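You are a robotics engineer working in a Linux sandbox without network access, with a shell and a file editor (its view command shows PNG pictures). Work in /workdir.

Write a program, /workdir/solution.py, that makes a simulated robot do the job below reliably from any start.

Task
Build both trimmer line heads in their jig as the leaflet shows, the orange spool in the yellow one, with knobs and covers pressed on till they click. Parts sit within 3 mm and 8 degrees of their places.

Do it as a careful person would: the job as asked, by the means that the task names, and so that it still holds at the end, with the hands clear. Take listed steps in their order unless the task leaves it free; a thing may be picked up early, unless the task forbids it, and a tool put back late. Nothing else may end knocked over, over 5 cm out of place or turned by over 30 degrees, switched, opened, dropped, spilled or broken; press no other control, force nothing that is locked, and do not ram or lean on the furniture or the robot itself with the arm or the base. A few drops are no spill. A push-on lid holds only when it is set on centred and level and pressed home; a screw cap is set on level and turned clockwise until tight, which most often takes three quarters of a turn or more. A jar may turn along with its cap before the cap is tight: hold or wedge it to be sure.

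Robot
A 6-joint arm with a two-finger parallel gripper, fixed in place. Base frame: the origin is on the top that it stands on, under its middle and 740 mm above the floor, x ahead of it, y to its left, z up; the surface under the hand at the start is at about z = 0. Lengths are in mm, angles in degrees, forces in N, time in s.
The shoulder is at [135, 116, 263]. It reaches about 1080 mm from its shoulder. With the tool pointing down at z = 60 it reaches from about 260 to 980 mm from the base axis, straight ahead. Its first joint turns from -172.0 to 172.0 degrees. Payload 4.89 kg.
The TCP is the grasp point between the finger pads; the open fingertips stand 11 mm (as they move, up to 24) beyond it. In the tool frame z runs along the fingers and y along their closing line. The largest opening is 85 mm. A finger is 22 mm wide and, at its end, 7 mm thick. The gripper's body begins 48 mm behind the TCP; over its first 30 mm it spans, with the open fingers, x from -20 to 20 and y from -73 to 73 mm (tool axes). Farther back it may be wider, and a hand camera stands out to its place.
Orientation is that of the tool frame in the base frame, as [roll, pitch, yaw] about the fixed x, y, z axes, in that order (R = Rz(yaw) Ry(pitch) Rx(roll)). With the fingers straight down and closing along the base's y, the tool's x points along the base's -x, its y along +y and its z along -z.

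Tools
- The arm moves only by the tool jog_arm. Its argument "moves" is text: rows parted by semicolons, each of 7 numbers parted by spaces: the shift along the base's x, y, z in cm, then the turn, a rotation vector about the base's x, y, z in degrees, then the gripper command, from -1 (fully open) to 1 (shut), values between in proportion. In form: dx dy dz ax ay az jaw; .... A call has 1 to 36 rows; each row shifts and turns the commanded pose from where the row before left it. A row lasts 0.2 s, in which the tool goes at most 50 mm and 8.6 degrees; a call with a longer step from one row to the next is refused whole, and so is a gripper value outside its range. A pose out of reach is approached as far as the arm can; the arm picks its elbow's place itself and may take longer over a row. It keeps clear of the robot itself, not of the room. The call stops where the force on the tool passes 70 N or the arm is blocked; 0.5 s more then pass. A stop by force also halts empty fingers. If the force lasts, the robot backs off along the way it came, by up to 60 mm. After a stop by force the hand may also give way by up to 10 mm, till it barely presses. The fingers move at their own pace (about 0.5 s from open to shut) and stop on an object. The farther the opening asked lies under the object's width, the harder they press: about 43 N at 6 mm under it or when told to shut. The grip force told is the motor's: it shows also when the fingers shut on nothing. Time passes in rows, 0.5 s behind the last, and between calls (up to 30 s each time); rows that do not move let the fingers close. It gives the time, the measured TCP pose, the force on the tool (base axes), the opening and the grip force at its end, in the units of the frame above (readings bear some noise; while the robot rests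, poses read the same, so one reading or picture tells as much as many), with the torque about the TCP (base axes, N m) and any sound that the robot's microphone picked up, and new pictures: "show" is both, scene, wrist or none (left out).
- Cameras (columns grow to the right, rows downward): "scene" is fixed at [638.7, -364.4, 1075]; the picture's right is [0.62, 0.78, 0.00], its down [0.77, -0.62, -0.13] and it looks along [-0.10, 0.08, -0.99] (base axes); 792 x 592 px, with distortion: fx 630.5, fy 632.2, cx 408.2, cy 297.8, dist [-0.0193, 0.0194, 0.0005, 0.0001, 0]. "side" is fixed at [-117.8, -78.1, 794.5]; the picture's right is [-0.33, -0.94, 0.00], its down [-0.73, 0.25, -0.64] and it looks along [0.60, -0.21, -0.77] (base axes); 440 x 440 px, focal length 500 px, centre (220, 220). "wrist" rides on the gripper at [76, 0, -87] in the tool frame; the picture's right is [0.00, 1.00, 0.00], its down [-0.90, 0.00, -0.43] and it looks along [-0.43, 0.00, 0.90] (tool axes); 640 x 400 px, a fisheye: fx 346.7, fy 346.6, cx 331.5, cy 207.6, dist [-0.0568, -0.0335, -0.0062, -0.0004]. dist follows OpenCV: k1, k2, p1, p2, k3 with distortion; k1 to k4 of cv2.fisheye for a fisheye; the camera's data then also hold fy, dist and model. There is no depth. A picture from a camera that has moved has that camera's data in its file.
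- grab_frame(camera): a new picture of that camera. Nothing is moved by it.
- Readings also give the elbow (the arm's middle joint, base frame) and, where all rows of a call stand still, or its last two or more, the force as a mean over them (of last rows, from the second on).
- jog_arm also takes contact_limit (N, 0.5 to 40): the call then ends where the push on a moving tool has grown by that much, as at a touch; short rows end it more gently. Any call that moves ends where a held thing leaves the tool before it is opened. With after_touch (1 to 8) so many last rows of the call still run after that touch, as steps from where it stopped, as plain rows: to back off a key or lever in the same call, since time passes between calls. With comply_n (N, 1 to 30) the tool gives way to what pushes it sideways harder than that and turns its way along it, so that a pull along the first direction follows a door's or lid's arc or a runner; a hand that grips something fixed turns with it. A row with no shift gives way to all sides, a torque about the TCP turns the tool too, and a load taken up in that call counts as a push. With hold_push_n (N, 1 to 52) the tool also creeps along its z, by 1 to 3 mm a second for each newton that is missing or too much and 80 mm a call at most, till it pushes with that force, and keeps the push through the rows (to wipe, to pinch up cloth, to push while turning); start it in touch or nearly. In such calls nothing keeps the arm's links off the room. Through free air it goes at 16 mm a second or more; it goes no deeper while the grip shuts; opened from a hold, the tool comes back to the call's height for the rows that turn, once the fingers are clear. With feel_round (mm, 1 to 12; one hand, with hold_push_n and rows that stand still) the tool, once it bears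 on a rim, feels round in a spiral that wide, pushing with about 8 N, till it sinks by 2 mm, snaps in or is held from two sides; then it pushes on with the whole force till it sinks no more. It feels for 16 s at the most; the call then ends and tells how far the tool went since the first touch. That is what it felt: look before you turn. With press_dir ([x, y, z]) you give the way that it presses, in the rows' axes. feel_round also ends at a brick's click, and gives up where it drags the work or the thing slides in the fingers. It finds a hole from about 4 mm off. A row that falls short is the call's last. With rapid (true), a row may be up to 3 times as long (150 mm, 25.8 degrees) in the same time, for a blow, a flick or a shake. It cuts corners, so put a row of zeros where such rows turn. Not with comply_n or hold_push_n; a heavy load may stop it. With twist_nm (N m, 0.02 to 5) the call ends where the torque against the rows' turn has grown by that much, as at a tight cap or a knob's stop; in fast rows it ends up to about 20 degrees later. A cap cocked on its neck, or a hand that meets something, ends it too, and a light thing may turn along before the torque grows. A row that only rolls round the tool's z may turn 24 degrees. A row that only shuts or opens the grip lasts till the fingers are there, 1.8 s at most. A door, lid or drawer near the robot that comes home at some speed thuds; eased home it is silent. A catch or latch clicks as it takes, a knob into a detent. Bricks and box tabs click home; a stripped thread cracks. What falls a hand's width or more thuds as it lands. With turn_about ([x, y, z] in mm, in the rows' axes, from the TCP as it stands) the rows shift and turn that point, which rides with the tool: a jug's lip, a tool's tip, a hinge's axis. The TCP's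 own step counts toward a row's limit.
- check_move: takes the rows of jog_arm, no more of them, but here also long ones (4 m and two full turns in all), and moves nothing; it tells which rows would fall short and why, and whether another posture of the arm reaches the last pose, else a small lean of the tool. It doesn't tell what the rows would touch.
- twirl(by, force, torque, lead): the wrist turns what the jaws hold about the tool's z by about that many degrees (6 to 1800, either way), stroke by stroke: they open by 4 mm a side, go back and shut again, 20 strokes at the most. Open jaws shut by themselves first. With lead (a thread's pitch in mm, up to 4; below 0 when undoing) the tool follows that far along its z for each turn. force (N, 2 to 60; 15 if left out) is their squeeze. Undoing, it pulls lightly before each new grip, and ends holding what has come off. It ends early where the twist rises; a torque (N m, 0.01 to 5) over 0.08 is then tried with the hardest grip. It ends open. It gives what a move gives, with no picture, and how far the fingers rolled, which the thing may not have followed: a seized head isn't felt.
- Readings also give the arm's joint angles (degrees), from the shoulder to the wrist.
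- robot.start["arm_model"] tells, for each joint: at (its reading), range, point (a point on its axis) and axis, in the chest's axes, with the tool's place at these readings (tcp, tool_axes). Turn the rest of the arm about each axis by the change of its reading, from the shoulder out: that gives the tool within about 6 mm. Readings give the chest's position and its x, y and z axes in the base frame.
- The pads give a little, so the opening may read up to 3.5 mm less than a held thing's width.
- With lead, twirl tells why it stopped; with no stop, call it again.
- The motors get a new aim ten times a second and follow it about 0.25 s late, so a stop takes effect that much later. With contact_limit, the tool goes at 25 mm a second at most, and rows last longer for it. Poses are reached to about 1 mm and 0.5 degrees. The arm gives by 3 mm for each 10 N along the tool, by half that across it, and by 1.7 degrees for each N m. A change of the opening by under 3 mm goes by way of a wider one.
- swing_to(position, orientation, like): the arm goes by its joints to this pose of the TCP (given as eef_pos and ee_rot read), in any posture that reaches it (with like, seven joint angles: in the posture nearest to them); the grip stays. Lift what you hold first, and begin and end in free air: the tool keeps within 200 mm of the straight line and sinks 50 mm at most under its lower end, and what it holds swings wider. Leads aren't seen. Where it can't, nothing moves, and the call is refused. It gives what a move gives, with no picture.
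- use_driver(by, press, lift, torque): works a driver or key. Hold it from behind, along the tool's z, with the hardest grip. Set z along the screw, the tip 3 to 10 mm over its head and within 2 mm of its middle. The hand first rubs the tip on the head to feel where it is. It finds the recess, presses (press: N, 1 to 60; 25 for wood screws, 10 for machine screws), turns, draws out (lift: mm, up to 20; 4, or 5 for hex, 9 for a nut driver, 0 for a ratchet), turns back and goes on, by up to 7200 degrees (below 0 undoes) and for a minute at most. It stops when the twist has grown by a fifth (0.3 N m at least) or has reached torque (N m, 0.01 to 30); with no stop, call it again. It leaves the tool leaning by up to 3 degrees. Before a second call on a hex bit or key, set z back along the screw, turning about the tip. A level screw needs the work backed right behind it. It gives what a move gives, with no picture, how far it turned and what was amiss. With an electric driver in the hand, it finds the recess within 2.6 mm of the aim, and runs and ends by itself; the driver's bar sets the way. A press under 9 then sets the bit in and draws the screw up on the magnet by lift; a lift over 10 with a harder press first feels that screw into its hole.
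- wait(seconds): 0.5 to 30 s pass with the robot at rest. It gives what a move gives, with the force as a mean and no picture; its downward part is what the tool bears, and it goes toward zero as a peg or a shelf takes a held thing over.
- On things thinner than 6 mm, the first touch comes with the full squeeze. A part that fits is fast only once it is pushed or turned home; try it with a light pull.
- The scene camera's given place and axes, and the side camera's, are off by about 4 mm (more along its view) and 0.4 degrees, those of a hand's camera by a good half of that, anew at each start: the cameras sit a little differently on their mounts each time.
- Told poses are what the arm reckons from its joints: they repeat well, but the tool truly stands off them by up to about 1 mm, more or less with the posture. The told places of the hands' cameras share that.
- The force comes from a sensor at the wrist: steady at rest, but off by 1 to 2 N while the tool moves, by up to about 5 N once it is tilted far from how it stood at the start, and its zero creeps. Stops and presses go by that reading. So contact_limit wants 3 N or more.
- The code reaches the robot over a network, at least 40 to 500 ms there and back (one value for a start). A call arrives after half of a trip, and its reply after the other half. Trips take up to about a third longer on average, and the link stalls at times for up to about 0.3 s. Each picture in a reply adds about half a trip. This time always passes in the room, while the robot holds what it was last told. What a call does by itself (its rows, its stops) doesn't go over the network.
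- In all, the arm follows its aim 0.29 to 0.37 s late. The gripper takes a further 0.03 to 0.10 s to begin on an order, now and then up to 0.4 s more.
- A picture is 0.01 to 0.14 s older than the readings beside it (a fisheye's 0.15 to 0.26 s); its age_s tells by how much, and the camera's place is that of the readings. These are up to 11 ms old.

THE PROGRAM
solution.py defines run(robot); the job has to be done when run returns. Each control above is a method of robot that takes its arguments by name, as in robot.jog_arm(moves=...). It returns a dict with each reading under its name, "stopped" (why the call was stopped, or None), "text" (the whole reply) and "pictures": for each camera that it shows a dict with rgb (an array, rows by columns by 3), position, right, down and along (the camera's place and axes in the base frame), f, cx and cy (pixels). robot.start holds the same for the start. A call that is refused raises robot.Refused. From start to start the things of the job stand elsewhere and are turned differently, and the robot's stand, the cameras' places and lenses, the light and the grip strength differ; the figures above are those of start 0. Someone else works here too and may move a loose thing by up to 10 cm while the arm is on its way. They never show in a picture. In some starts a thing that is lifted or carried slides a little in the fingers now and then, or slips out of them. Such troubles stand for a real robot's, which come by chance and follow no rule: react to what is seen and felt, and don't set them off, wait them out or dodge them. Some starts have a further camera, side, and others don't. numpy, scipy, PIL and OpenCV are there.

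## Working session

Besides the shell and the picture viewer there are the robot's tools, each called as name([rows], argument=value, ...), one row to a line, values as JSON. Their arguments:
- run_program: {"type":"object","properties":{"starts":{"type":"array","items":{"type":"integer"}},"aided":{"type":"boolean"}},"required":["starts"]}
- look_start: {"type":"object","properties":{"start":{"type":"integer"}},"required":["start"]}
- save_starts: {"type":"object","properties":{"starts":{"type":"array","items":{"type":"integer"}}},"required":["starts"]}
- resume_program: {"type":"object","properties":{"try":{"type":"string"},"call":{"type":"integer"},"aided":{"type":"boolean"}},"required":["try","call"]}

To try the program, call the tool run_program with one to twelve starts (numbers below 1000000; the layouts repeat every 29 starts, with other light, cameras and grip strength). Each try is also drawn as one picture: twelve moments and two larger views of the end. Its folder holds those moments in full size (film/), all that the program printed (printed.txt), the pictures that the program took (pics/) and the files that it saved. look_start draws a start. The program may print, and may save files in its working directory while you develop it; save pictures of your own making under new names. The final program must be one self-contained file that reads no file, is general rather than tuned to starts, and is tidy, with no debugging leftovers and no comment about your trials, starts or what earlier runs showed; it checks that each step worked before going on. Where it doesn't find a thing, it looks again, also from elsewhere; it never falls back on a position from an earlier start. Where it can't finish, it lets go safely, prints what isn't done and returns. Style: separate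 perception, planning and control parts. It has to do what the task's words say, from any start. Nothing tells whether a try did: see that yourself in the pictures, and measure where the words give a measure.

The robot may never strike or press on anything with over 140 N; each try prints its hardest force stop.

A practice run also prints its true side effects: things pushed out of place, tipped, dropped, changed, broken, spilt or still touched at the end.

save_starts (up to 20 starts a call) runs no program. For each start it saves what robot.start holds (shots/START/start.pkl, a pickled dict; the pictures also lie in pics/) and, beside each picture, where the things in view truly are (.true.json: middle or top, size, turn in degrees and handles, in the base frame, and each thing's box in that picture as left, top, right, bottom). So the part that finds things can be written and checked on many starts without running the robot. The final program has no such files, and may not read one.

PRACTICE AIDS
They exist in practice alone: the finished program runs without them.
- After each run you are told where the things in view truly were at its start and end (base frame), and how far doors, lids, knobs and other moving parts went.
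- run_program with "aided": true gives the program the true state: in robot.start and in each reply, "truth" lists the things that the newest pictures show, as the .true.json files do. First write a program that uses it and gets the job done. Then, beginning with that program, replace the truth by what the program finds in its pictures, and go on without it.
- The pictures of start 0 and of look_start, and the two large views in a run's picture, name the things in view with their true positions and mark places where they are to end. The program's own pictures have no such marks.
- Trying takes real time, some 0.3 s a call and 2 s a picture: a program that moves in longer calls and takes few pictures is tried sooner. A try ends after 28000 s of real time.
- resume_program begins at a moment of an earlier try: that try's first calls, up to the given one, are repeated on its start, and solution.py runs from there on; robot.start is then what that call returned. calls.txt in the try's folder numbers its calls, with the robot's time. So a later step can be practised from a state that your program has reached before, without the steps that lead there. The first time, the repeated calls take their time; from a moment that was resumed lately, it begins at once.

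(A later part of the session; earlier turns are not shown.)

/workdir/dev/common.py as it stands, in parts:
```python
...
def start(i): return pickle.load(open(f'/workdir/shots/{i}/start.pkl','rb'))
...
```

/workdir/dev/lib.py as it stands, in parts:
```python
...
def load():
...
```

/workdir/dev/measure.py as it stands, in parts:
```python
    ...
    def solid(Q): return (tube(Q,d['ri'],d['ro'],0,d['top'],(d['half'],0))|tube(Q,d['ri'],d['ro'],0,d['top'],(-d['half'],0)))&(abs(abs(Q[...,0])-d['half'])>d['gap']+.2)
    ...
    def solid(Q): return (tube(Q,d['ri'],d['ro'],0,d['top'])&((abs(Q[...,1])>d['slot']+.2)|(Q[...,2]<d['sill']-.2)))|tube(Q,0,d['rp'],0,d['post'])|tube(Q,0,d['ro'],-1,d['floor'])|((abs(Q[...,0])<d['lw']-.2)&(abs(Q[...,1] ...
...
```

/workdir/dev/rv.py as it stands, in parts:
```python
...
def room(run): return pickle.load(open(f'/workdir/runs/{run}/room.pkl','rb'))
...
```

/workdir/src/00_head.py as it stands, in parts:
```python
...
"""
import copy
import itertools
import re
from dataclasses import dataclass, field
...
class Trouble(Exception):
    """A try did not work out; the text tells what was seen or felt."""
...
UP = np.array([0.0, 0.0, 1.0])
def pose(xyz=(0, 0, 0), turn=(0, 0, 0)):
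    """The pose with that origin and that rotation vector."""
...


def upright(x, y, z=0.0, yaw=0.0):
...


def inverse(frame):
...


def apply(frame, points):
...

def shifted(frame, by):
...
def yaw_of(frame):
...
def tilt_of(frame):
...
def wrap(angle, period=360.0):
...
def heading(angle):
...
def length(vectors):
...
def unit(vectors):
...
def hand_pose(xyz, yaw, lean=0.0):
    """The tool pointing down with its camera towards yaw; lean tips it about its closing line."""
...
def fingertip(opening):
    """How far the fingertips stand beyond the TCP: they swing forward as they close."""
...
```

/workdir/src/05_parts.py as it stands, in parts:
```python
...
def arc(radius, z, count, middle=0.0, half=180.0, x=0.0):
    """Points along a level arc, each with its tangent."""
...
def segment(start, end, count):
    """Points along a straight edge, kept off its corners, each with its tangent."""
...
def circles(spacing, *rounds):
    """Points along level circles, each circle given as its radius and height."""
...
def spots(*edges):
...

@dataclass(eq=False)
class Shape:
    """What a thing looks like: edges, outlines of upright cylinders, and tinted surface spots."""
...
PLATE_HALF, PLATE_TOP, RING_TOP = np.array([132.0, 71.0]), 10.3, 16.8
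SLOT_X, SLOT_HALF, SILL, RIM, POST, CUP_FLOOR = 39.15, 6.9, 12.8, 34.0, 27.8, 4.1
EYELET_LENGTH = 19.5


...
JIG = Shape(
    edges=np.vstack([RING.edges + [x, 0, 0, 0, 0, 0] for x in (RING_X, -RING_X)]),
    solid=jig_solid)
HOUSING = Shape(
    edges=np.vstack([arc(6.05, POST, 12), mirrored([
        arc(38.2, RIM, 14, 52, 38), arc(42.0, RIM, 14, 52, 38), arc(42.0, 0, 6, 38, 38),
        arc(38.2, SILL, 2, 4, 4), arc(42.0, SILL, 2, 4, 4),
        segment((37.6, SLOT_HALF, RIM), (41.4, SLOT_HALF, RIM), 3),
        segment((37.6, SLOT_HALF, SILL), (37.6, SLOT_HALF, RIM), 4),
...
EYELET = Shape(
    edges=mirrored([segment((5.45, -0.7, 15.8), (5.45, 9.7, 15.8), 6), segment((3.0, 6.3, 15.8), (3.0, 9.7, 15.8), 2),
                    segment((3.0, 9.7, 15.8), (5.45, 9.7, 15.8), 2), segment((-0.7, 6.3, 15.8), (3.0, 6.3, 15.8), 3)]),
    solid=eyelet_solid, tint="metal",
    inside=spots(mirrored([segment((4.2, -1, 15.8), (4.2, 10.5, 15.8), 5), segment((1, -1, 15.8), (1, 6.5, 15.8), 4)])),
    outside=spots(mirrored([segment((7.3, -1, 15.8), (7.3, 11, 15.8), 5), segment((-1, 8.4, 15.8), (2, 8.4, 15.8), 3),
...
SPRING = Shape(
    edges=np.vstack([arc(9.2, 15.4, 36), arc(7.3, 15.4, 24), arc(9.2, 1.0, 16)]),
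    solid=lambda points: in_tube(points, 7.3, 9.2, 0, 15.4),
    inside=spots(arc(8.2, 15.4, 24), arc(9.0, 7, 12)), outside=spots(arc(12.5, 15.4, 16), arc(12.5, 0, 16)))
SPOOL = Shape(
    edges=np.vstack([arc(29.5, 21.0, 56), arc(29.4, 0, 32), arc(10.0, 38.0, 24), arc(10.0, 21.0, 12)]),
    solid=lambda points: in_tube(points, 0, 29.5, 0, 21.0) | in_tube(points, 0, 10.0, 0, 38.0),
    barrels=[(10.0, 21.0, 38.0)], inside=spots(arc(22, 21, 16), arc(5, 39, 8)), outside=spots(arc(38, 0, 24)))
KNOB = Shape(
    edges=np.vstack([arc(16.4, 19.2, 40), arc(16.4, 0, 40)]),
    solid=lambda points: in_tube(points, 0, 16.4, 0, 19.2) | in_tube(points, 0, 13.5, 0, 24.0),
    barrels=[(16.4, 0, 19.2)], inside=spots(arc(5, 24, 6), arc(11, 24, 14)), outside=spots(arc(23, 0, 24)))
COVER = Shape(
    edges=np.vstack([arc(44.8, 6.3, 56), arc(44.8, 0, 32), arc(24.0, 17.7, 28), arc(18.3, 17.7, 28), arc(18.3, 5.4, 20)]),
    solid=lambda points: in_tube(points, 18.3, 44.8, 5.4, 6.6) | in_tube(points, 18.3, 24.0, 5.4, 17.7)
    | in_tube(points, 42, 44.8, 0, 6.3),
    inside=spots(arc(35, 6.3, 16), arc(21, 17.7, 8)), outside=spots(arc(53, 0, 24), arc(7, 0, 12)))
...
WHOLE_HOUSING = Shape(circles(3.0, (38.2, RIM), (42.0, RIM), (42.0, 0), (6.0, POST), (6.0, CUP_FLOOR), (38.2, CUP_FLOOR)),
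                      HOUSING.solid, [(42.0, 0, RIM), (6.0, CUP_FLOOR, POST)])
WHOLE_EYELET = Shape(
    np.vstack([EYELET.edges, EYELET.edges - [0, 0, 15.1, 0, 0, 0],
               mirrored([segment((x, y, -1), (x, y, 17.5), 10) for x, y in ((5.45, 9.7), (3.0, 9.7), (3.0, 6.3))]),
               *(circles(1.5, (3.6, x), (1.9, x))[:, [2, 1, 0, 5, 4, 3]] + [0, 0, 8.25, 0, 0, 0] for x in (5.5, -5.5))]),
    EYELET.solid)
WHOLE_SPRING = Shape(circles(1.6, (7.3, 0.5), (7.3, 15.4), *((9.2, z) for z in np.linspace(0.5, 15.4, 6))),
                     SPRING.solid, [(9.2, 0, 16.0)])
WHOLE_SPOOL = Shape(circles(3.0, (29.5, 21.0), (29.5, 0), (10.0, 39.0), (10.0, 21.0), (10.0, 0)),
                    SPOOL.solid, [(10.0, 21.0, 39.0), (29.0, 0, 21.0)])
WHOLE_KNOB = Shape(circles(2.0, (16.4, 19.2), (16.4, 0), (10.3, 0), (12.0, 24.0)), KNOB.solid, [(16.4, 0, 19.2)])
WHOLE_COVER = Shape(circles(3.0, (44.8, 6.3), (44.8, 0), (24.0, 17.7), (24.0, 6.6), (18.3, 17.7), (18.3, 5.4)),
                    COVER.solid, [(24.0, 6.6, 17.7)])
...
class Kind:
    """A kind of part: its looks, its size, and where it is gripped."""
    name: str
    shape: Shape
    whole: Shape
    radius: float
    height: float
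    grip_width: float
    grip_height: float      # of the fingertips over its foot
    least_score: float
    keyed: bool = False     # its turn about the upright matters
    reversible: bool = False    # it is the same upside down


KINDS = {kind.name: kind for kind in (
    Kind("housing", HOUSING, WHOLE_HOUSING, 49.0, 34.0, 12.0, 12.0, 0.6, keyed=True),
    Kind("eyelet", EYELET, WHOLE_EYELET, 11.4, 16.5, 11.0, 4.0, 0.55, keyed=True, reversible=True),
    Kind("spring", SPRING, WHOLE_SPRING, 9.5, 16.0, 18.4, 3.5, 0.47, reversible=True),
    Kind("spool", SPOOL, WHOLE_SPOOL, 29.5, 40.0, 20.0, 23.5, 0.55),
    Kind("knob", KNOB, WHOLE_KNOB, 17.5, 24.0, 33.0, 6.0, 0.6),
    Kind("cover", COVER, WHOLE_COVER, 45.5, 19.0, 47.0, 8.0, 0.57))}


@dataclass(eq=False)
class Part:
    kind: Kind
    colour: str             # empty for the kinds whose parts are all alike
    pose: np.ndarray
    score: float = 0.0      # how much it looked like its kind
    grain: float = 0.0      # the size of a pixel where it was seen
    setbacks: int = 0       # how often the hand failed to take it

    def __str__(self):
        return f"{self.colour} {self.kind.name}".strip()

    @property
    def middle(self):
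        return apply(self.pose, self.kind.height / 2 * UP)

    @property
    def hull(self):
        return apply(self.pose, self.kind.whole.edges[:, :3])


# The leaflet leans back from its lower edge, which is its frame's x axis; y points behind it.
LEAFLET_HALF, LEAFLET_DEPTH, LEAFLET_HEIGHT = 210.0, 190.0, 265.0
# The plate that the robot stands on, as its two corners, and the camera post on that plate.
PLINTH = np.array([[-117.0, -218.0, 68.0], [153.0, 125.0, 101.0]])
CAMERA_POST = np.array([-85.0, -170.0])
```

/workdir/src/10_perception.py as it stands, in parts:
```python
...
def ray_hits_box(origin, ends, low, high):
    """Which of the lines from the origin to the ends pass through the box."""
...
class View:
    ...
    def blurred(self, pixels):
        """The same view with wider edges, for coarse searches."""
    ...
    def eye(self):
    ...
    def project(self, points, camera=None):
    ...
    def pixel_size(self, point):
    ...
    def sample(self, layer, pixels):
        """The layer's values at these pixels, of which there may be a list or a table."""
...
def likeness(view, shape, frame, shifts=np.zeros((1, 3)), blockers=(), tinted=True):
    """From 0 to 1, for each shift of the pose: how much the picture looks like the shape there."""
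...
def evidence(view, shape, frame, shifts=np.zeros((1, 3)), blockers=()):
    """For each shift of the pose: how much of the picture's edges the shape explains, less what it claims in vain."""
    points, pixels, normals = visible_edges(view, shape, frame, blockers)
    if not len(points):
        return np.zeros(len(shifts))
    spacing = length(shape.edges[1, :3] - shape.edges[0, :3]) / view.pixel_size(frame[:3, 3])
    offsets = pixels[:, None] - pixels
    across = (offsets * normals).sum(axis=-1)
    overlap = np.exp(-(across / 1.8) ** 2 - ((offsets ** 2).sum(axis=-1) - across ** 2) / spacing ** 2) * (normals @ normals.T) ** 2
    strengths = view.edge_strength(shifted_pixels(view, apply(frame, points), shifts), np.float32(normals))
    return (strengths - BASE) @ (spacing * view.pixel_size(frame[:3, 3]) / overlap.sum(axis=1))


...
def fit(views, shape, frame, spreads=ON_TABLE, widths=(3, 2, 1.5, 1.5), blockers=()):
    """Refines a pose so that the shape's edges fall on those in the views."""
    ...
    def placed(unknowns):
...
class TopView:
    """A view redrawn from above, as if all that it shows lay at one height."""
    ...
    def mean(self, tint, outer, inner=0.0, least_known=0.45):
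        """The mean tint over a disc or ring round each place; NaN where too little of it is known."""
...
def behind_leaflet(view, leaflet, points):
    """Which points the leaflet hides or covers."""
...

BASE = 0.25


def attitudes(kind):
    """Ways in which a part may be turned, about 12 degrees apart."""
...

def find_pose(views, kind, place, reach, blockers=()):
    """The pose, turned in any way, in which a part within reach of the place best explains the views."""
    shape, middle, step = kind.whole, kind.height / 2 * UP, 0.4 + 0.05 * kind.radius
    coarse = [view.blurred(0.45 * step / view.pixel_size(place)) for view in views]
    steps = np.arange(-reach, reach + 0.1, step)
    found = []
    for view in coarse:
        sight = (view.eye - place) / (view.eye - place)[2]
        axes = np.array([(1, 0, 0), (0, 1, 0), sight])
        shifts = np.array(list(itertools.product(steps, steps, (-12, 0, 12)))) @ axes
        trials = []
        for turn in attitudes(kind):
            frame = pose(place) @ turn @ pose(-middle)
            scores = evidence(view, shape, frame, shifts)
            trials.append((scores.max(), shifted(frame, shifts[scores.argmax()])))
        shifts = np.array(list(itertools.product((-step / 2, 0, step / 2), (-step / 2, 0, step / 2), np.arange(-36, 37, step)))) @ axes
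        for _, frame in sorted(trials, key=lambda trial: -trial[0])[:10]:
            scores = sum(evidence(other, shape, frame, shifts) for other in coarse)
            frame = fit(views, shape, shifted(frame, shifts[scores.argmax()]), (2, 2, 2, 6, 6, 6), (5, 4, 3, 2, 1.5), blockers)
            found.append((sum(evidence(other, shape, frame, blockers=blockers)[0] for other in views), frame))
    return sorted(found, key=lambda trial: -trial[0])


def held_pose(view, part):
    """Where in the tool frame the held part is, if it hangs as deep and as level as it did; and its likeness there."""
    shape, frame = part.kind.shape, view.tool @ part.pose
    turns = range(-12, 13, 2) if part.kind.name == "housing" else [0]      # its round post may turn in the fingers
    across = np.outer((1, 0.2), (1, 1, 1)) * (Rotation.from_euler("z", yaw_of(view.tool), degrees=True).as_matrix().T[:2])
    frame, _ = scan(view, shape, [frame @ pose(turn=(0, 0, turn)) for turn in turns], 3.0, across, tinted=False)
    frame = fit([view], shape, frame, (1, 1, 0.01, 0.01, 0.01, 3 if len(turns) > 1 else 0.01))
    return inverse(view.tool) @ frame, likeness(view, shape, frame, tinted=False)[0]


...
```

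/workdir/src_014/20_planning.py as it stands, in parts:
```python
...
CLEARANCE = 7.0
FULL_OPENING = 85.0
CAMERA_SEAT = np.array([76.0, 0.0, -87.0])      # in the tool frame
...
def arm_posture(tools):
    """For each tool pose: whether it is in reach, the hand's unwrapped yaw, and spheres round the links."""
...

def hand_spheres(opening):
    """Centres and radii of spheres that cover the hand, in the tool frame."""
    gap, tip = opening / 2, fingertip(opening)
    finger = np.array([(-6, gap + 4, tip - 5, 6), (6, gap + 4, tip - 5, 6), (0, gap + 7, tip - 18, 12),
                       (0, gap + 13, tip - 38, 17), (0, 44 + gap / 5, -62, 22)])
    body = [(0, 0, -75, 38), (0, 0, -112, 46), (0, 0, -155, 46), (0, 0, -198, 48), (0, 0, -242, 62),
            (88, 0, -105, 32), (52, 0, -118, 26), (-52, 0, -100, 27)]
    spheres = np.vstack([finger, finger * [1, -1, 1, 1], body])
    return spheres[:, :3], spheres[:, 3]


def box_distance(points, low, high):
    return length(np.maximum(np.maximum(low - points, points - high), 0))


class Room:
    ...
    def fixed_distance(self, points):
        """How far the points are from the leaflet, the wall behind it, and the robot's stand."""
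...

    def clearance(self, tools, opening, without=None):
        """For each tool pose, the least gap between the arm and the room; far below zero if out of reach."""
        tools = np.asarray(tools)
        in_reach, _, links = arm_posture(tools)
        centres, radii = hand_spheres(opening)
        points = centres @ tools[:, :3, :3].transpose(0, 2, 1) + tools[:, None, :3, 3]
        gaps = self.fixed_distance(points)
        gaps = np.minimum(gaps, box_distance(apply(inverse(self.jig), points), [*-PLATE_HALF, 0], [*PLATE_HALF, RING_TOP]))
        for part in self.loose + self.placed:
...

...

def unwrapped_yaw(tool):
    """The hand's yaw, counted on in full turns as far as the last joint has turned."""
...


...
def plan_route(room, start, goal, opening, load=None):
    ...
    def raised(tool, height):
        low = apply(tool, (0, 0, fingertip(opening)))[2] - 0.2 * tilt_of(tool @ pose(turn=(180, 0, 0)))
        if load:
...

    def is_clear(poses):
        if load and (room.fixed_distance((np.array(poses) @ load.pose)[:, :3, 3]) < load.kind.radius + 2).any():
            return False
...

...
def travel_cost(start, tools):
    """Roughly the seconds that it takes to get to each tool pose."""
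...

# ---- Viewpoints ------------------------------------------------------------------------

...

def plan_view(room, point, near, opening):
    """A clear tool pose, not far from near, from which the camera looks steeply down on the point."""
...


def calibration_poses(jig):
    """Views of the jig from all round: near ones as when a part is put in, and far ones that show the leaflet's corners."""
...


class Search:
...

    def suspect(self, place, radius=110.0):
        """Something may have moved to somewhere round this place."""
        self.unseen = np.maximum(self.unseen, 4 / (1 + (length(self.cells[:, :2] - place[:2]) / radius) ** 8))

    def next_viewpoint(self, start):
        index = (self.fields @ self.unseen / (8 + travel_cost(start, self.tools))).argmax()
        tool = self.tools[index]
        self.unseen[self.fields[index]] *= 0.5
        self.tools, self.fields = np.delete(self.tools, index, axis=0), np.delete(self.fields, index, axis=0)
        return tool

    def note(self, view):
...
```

View /workdir/v/a.png

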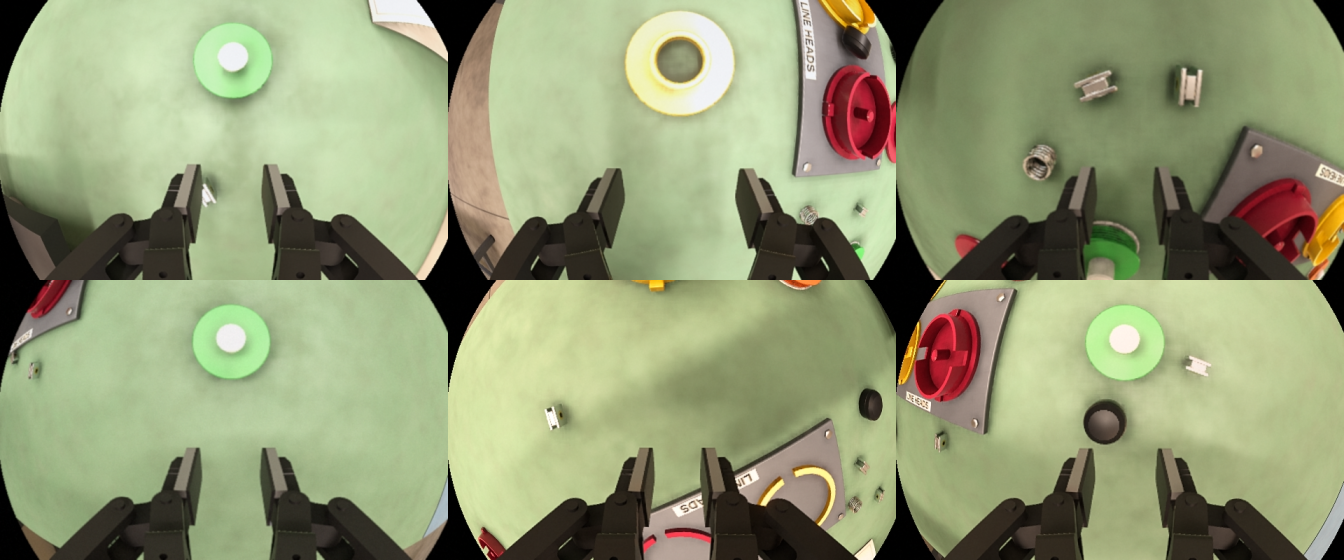

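```bash
cd /workdir && python3 - <<'E'
p='src/05_parts.py'; s=open(p).read()
s=s.replace('''                    SPOOL.solid, [(10.0, 21.0, 39.0), (29.0, 0, 21.0)])''','''                    SPOOL.solid, [(10.0, 21.0, 39.0), (29.0, 0, 21.0)],
                    tint="paper", inside=spots(arc(20, -0.2, 12), arc(5, 39, 6)), outside=spots(arc(22, 21, 12)))''')
s=s.replace('''    least_score: float
    keyed: bool = False     # its turn about the upright matters
    reversible: bool = False    # it is the same upside down
''','''    handles: list           # the stretches of it that can be pinched: radius, lower end, upper end
    least_score: float
    keyed: bool = False     # its turn about the upright matters
    reversible: bool = False    # it is the same upside down
''')
i=s.index('KINDS = {'); j=s.index('@dataclass(eq=False)\nclass Part:')
s=s[:i]+'''KINDS = {kind.name: kind for kind in (
    Kind("housing", HOUSING, WHOLE_HOUSING, 49.0, 34.0, 12.0, 12.0, [(6.0, 13.0, POST)], 0.6, keyed=True),
    Kind("eyelet", EYELET, WHOLE_EYELET, 11.4, 16.5, 11.0, 4.0, [(11.4, 0.5, 16.0)], 0.55, keyed=True, reversible=True),
    Kind("spring", SPRING, WHOLE_SPRING, 9.5, 16.0, 18.4, 3.5, [(9.3, 0.0, 16.0)], 0.47, reversible=True),
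    Kind("spool", SPOOL, WHOLE_SPOOL, 29.5, 40.0, 20.0, 23.5, [(10.0, 24.0, 40.0), (29.5, 0.0, 21.0)], 0.55),
    Kind("knob", KNOB, WHOLE_KNOB, 17.5, 24.0, 33.0, 6.0, [(16.5, 0.0, 17.0)], 0.6),
    Kind("cover", COVER, WHOLE_COVER, 45.5, 19.0, 47.0, 8.5, [(23.7, 9.0, 17.7)], 0.57))}


'''+s[j:]
s=s.replace('''    setbacks: int = 0       # how often the hand failed to take it
''','''    setbacks: int = 0       # how often the hand failed to take it
    astray: bool = False    # it does not stand upright on the table
''')
s=s.replace('''        return apply(self.pose, self.kind.whole.edges[:, :3])
''','''        return apply(self.pose, self.kind.whole.edges[:, :3])

    @property
    def radius(self):
        return length((self.hull - self.middle)[:, :2]).max() if self.astray else self.kind.radius

    @property
    def top(self):
        return self.hull[:, 2].max() + 1.0
''')
s=s.replace('EYELET_LENGTH = 19.5\n','')
open(p,'w').write(s)

p='src/10_perception.py'; s=open(p).read()
s=s.replace('(strengths - BASE)','(strengths - 0.25)').replace('BASE = 0.25\n\n\n','')
i=s.index('def find_pose('); j=s.index('def held_pose(')
s=s[:i]+'''def merit(views, part, blockers=()):
    return np.mean([evidence(view, part.kind.whole, part.pose, blockers=blockers)[0] for view in views])


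def find_lying(views, kind, place, blockers=()):
    """The part of this kind, turned in any way near the place, that best explains the views; or None."""
    shape, step, reach = kind.whole, 0.4 + 0.05 * kind.radius, 10 + 0.4 * kind.radius
    coarse = [view.blurred(0.45 * step / view.pixel_size(place)) for view in views]
    across, nudges = np.arange(-reach, reach + 0.1, step), (-step / 2, 0, step / 2)
    wide = np.array(list(itertools.product(across, across, (-9, 9))))
    deep = np.array(list(itertools.product(nudges, nudges, np.arange(-40, 41, step))))
    parts = []
    for view in coarse:
        axes = np.array([(1, 0, 0), (0, 1, 0), (view.eye - place) / (view.eye - place)[2]])
        trials = []
        for turn in attitudes(kind):
            frame = pose(place) @ turn @ pose(-kind.height / 2 * UP)
            scores = evidence(view, shape, frame, wide @ axes)
            trials.append((scores.max(), shifted(frame, wide[scores.argmax()] @ axes)))
        for _, frame in sorted(trials, key=lambda trial: -trial[0])[:10]:
            scores = sum(evidence(other, shape, frame, deep @ axes) for other in coarse)
            frame = fit(views, shape, shifted(frame, deep[scores.argmax()] @ axes), (2, 2, 2, 6, 6, 6), (5, 4, 3, 2, 1.5), blockers)
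            score = np.mean([likeness(other, shape, frame, blockers=blockers)[0] for other in views])
            parts.append(Part(kind, "", frame, score, astray=True))
    parts = [part for part in parts if part.score > 0.33 and -5 < part.hull[:, 2].min() < 70]
    best = max(parts, key=lambda part: merit(views, part, blockers), default=None)
    note('lying', best and (best.middle, tilt_of(best.pose), best.score, merit(views, best, blockers) / kind.radius))  #dev
    return best if best and merit(views, best, blockers) > 0.8 * kind.radius else None


def find_strays(view, jig, leaflet, parts, before=None):
    """The places on the table, and the radii, of patches that are neither table nor jig nor one of these parts.

    Given an earlier view from the same place, they are the things that have come since, on the jig too.
    """
    top = TopView(view, view.eye, 1.1 * view.eye[2], 0.0, 1.5)

    def covered(frame, half, height):
        return ray_hits_box(apply(inverse(frame), view.eye), apply(inverse(frame), top.points), (*-half, -3), (*half, height + 2))

    known = (top.known > 0) & ~behind_leaflet(view, leaflet, top.points)
    strange = known & (view.sample(view.tints["thing"], top.pixels) > 0.5)
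    if before is None:
        strange &= ~covered(jig, PLATE_HALF + 3, PLATE_TOP)
        for part in parts:
            strange &= ~covered(part.pose, np.full(2, part.kind.radius + 2), part.kind.height)
    else:
        new, old = (each.sample(each.image, each.project(top.points)) for each in (view, before))
        change = np.maximum(cv2.erode(old, None) - new, new - cv2.dilate(old, None))
        strange &= (change > 8 + 0.1 * np.minimum(new, old)).any(axis=-1)
    _, _, boxes, middles = cv2.connectedComponentsWithStats(np.uint8(cv2.blur(np.float32(strange), (11, 11)) > 0.22))
    strays = []
    for (left, upper, width, height, area), (column, row) in zip(boxes[1:], middles[1:]):
        round_it = np.pad(known, 8)[upper:upper + height + 16, left:left + width + 16]
        if round_it.mean() > 0.85:
            strays.append((top.points[int(row), int(column)], top.step * np.sqrt(area / np.pi)))
    return strays


'''+s[j:]
open(p,'w').write(s)

p='src/20_planning.py'; s=open(p).read()
s=s.replace('''def hand_spheres(opening):
    """Centres and radii of spheres that cover the hand, in the tool frame."""''','''def hand_spheres(opening):
    """Centres and radii of spheres that cover the hand, in the tool frame; the first ten are the fingers'."""''')
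s=s.replace('''def box_distance(''','''def finger_points(opening):
    """Points that fill the fingers and the front of the gripper's body, in the tool frame."""
    gap, tip = opening / 2, fingertip(opening)
    boxes = [((-11, gap, tip - 37), (11, gap + 7, tip), (7, 3, 11)), ((-8, gap + 10, tip - 37), (8, gap + 14, tip - 6), (5, 2, 8)),
             ((-18, gap, tip - 50), (18, gap + 39, tip - 37), (8, 9, 2)), ((-20, 0, -78), (20, 73, -48), (5, 9, 2))]
    points = np.array([point for low, high, counts in boxes for point in itertools.product(*map(np.linspace, low, high, counts))])
    return np.vstack([points, points * [1, -1, 1]])


def box_distance(''')
i=s.index('    def clearance('); j=s.index('def unwrapped_yaw(')
s=s[:i]+'''    def clearance(self, tools, opening, without=None, fingers=True):
        """For each tool pose, the least gap between the arm and the room; far below zero if out of reach.

        Unless fingers is set, the fingers may reach in among the parts.
        """
        tools = np.asarray(tools)
        in_reach, _, links = arm_posture(tools)
        centres, radii = hand_spheres(opening)
        points = centres @ tools[:, :3, :3].transpose(0, 2, 1) + tools[:, None, :3, 3]
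        gaps = box_distance(apply(inverse(self.jig), points), [*-PLATE_HALF, 0], [*PLATE_HALF, RING_TOP])
        for part in self.loose + self.placed:
            if part is not without:
                beside, above = length((points - part.middle)[..., :2]) - part.radius, points[..., 2] - part.top
                gaps = np.minimum(gaps, np.hypot(np.maximum(beside, 0), np.maximum(above, 0)))
        gaps[:, 10:] = np.minimum(gaps[:, 10:], points[:, 10:, 2])
        gaps[:, :0 if fingers else 10] = np.inf
        gaps = (np.minimum(gaps, self.fixed_distance(points)) - radii).min(axis=1)
        return np.where(in_reach, np.minimum(gaps, self.fixed_distance(links).min(axis=1) - 60), -100.0)

    def solids(self, place):
        """The shapes and poses of the things near a place."""
        parts = [part for part in self.loose + self.placed if length((part.middle - place)[:2]) < part.radius + 75]
        return [(JIG, self.jig)] + [(part.kind.shape, part.pose) for part in parts]

    def relief(self, place):
        """A function that gives the height of what lies under points near the place, with a small margin."""
        step, count = 1.2, 80
        across = np.arange(-count, count + 1) * step
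        grid = np.stack(np.meshgrid(place[0] + across, place[1] + across, np.arange(0.5, 95, step), indexing="ij"), axis=-1)
        filled = np.any([shape.solid(apply(inverse(frame), grid)) for shape, frame in self.solids(place)], axis=0)
        heights = cv2.dilate((filled * (grid[..., 2] + step)).max(axis=-1), None)

        def height_under(points):
            cells = np.clip(np.rint((points - place) / step).astype(int) + count, 0, 2 * count)
            return heights[cells[..., 0], cells[..., 1]]
        return height_under

    def is_free(self, places, radius):
        """Whether discs of that radius on the table touch nothing that is known."""
        gaps = np.minimum(self.fixed_distance(places * [1, 1, 0]),
                          box_distance(apply(inverse(self.jig), places)[..., :2], -PLATE_HALF, PLATE_HALF))
        for part in self.loose:
            gaps = np.minimum(gaps, length((places - part.middle)[..., :2]) - part.radius)
        return gaps > radius

    def travel_height(self):
        """A height at which anything passes over the parts, loose or placed."""
        return max([40.0] + [part.top for part in self.placed + self.loose]) + 9.0


def lowest_point(tool, opening, load=None):
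    """The height of the lowest point of the fingertips, and of the held part if there is one."""
    tips = apply(tool, [(x, y, fingertip(opening)) for x in (-11, 11) for y in (-opening / 2, opening / 2)])
    return np.vstack([tips, apply(tool, load.hull)] if load else [tips])[:, 2].min()


'''+s[j:]
i=s.index('        low = apply(tool, (0, 0, fingertip(opening)))'); j=s.index('    def is_clear(poses):')
s=s[:i]+'''        return shifted(tool, max(0.0, height - lowest_point(tool, opening, load)) * UP)

'''+s[j:]
s=s.replace('''        if load and (room.fixed_distance((np.array(poses) @ load.pose)[:, :3, 3]) < load.kind.radius + 2).any():''','''        if load and room.fixed_distance(np.array([apply(tool, load.hull[::4]) for tool in poses])).min() < min(least, 2):''')
i=s.index('@dataclass(eq=False)\nclass Grasp:'); j=s.index('# ---- Viewpoints')
s=s[:i]+'''LEANS = np.array([-33, -22, -11, 0, 13, 26, 39, 51])     # further over, the camera or the wrist meets the table


@dataclass(eq=False)
class Grasp:
    """A way to take a part. Only a direct one serves to put it into the jig; after any other it is set down."""
    tool: np.ndarray
    opening: float
    least: float            # the range of the opening when the fingers have closed
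    most: float
    direct: bool = False
    release_lean: float = 0.0
    rights_it: bool = True  # let go at that lean, the part will stand

    def hover(self, part):
        """The pose over the grasp at which the fingers are clear of the part."""
        return shifted(self.tool, (part.top + 8.0 - lowest_point(self.tool, self.least)) * UP)


def direct_grasps(room, part, start):
    """The clear grasps of a standing part from straight above, best first."""
    kind, width = part.kind, part.kind.grip_width
    turns = np.array([90, 270] if kind.name == "eyelet" else range(0, 360, 15))
    place = part.pose[:3, 3] + (kind.grip_height + fingertip(width)) * UP
    tools = np.array([hand_pose(place, yaw_of(part.pose) + turn) for turn in turns])
    gaps = np.min([room.clearance([shifted(tool, rise * UP) for tool in tools], width + 13, without=part) for rise in (0, 25, 50)], axis=0)
    askew = abs(wrap(turns - 90, 180)) * kind.keyed         # a lug is to face the camera
    costs = askew / 6 + travel_cost(start, tools) + np.maximum(25 - gaps, 0) / 2
    return [Grasp(tools[index], width + 13, width - 3, width + 3, direct=True) for index in np.argsort(costs) if gaps[index] > CLEARANCE]


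def pinches(part, handle, turn):
    """Grasps of one handle of the part with the tool turned like that, each with its cost; unchecked for room."""
    kind, (radius, low, high) = part.kind, handle
    held = inverse(turn) @ shifted(part.pose, -apply(part.pose, (low + high) / 2 * UP))
    core, skin = spots(segment(low * UP, high * UP, 12)), spots(circles(2.0, (radius, low), (radius, high)))
    squareness = max(abs(held[1, 2]), length(held[1, :2]))
    if kind.name == "eyelet":
        core, skin, squareness = np.vstack([core + [x, 0, 0] for x in (-4, 4)]), kind.whole.edges[:, :3], abs(held[1, :3]).max()
    core, width = apply(held, core), np.ptp(apply(held, skin)[:, 1])
    askew = np.degrees(np.arccos(min(squareness, 1.0)))
    leans = LEANS if askew < 10 else np.degrees(np.arcsin(turn[2:3, 0]))
    ups = np.stack([np.sin(np.radians(leans)), 0 * leans, -np.cos(np.radians(leans))], axis=1)
    upness = ups @ held[:3, 2]
    tilts = np.degrees(np.arccos(np.clip(abs(upness) if kind.reversible else upness, -1, 1)))
    costs = 2.5 * np.maximum(tilts - 7, 0) + 0.1 * abs(leans)
    lean, up, tilt = (values[costs.argmin()] for values in (leans, ups, tilts))
    foot = (apply(held, kind.whole.edges[:, :3]) @ up).min()
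    for side, depth, gap in itertools.product(range(-6, 7, 2), (-2, 0, 1.5, 3, 4.5, 6, 8, 11), (6.5, 4, 2.8)):
        overlap = np.mean((abs(core[:, 0] - side) < 10) & (core[:, 2] < depth - 1))
        fall = max(0.0, foot - (side * up[0] + depth * up[2] - 11 * abs(up[0]) - 1.5))
        if overlap > 0.28 and width + 2 * gap < FULL_OPENING:
            tool = shifted(turn, apply(part.pose, (low + high) / 2 * UP)) @ pose((side, 0, depth - fingertip(width)))
            grasp = Grasp(tool, width + 2 * gap, width - 4 if askew < 10 else 8, width + 3, False, lean, askew < 10 and tilt < 20)
            yield costs.min() + 1.5 * askew + 60 * max(0.8 - overlap, 0) + abs(side) + 60 / gap + 4 * fall, grasp


def other_grasps(room, part, start):
    """The clear grasps of a part that lies in any way, best first: those after which it can be stood upright."""
    axes = part.pose[:3, :3].T[0 if part.kind.name == "eyelet" else 2:]
    level = axes[abs(axes[:, 2]).argmin()]
    turns = [hand_pose((0, 0, 0), np.degrees(np.arctan2(level[1], level[0])) + yaw, lean) for yaw in range(0, 360, 15) for lean in LEANS]
    rough = np.array([shifted(turn, part.middle - 10 * turn[:3, 2]) for turn in turns])
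    costs = travel_cost(start, rough) + 0.25 * np.degrees(np.arccos(-rough[:, 2, 2]))
    usable = room.clearance(rough, part.kind.grip_width, fingers=False) > -12
    options = [(cost + costs[index], grasp) for index in np.flatnonzero(usable) for handle in part.kind.handles
               for cost, grasp in pinches(part, handle, turns[index])]
    height_under = room.relief(part.middle)
    fingers = functools.cache(finger_points)
    for cost, grasp in sorted(options, key=lambda option: option[0]):
        points = apply(grasp.tool, np.vstack([fingers(round(opening)) for opening in (grasp.opening, grasp.most + 3)]))
        if (points[:, 2] - height_under(points)).min() > 1.3:
            if room.clearance([shifted(grasp.tool, rise * UP) for rise in (0, 25, 50)], grasp.opening, fingers=False).min() > 4:
                note('   cost', cost)  #dev
                yield grasp


def plan_grasps(room, part, start):
    """The clear grasps of a part, best first."""
    if not part.astray:
        yield from direct_grasps(room, part, start)[:6]
    yield from other_grasps(room, part, start)


def plan_set_down(room, load, lean, start, opening, green):
    """Tool poses with that lean that put the held part on a free place, from where it can be taken directly."""
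    kind = load.kind
    places = apply(room.jig, np.array(list(itertools.product(np.arange(-360, 361, 24), np.arange(-168, 241, 24), [0]))))
    places = places[room.is_free(places, kind.radius + 28) & green(places, kind.radius + 14)]
    places = places[np.argsort(length(places - start[:3, 3]) + 0.6 * length(places - room.jig[:3, 3]))]
    for place, turn in itertools.product(places[:80], (0, 45, -45, 90, -90, 135, -135, 180)):
        tool = hand_pose((0, 0, 0), yaw_of(start) + turn, lean)
        tool = shifted(tool, (place - apply(tool, load.middle)) * [1, 1, 0] - lowest_point(tool, opening, load) * UP)
        if room.clearance([tool, shifted(tool, 50 * UP)], opening + 10).min() > 5:
            standing = Part(kind, load.colour, upright(*place[:2], yaw=yaw_of(tool @ load.pose)))
            if len(direct_grasps(room, standing, tool)) > (0 if kind.name == "eyelet" else 12):
                yield tool


'''+s[j:]
i=s.index('def plan_view('); j=s.index('def calibration_poses(')
s=s[:i]+'''def plan_view(room, point, near, opening, slant=(0, 0, 0)):
    """A clear tool pose, not far from near, from which the camera looks down on the point with about that slant."""
    slants = np.array([slant] + [size * heading(side) for size in (0.1, 0.25, 0.42, 0.6) for side in range(0, 360, 30)])
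    eyes = point + np.vstack([distance * unit(UP + slants) for distance in (195, 240)])
    hidden = sum(ray_hits_box(point + 42 * heading(side), eyes, *PLINTH) for side in range(0, 360, 90))
    eye_costs = 12 * length(np.tile(slants, (2, 1)) - slant) + length(eyes - point) / 20 + 3 * hidden
    tools, costs = [], []
    for turn, lean in itertools.product(range(-150, 181, 30), (0, 12, 24, 36, -12)):
        turned = hand_pose((0, 0, 0), yaw_of(near) + turn, lean)
        x, y, z = ((point - eyes) @ turned[:3, :3]).T
        angle = np.degrees(np.arctan2(-x, z))
        for index in np.flatnonzero((angle > 6) & (angle < 26) & (abs(y) < 0.5 * z)):
            tools.append(shifted(turned, eyes[index] - apply(turned, CAMERA_SEAT)))
            costs.append(eye_costs[index] + abs(angle[index] - 14) / 8 + abs(lean) / 24)
    tools = np.array(tools)
    costs = costs + travel_cost(near, tools) + 1000 * (room.clearance(tools, opening) < CLEARANCE)
    if costs.min() > 1000:
        raise Trouble("there is no clear viewpoint")
    return tools[costs.argmin()]


def plan_overlook(room, start):
    """A tool pose from which the camera sees the whole jig."""
    tools = np.array([hand_pose(apply(room.jig, (0, 0, 185)), yaw_of(room.jig) + turn) for turn in (90, -90, 60, -60, 120, -120)])
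    costs = travel_cost(start, tools) + [0, 0, 9, 9, 9, 9] + 1000 * (room.clearance(tools, FULL_OPENING) < CLEARANCE)
    return tools[costs.argmin()]


'''+s[j:]
s=s.replace('''    def suspect(self, place, radius=110.0):
        """Something may have moved to somewhere round this place."""
        self.unseen = np.maximum(self.unseen, 4 / (1 + (length(self.cells[:, :2] - place[:2]) / radius) ** 8))

    def next_viewpoint(self, start):
        index = (self.fields @ self.unseen / (8 + travel_cost(start, self.tools))).argmax()
        tool = self.tools[index]
        self.unseen[self.fields[index]] *= 0.5
        self.tools, self.fields = np.delete(self.tools, index, axis=0), np.delete(self.fields, index, axis=0)
        return tool
''','''    def suspect(self, place):
        """Something may have moved to somewhere round this place."""
        self.unseen = np.maximum(self.unseen, 4 / (1 + (length(self.cells[:, :2] - place[:2]) / 100) ** 5))

    def next_viewpoint(self, start):
        index = (self.fields @ self.unseen / (8 + travel_cost(start, self.tools))).argmax()
        tool = self.tools[index]
        self.unseen[self.fields[index]] *= 0.5
        self.tools, self.fields = np.delete(self.tools, index, axis=0), np.delete(self.fields, index, axis=0)
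        return tool
''')
open(p,'w').write(s)
p='src/00_head.py'; s=open(p).read()
s=s.replace('import copy\n','import copy\nimport functools\n')
open(p,'w').write(s)
E
python3 - <<'E'
import sys; sys.path.insert(0,'/workdir/dev')
import os; os.chdir('/workdir/dev')
from lib import *
T=hand_pose((0,0,0),30,20); print(T[:3,:3].round(2), yaw_of(T))
E
```

```text
[[ 0.81  0.5   0.3 ]
 [ 0.47 -0.87  0.17]
 [ 0.34  0.   -0.94]] 29.999999999999996
```

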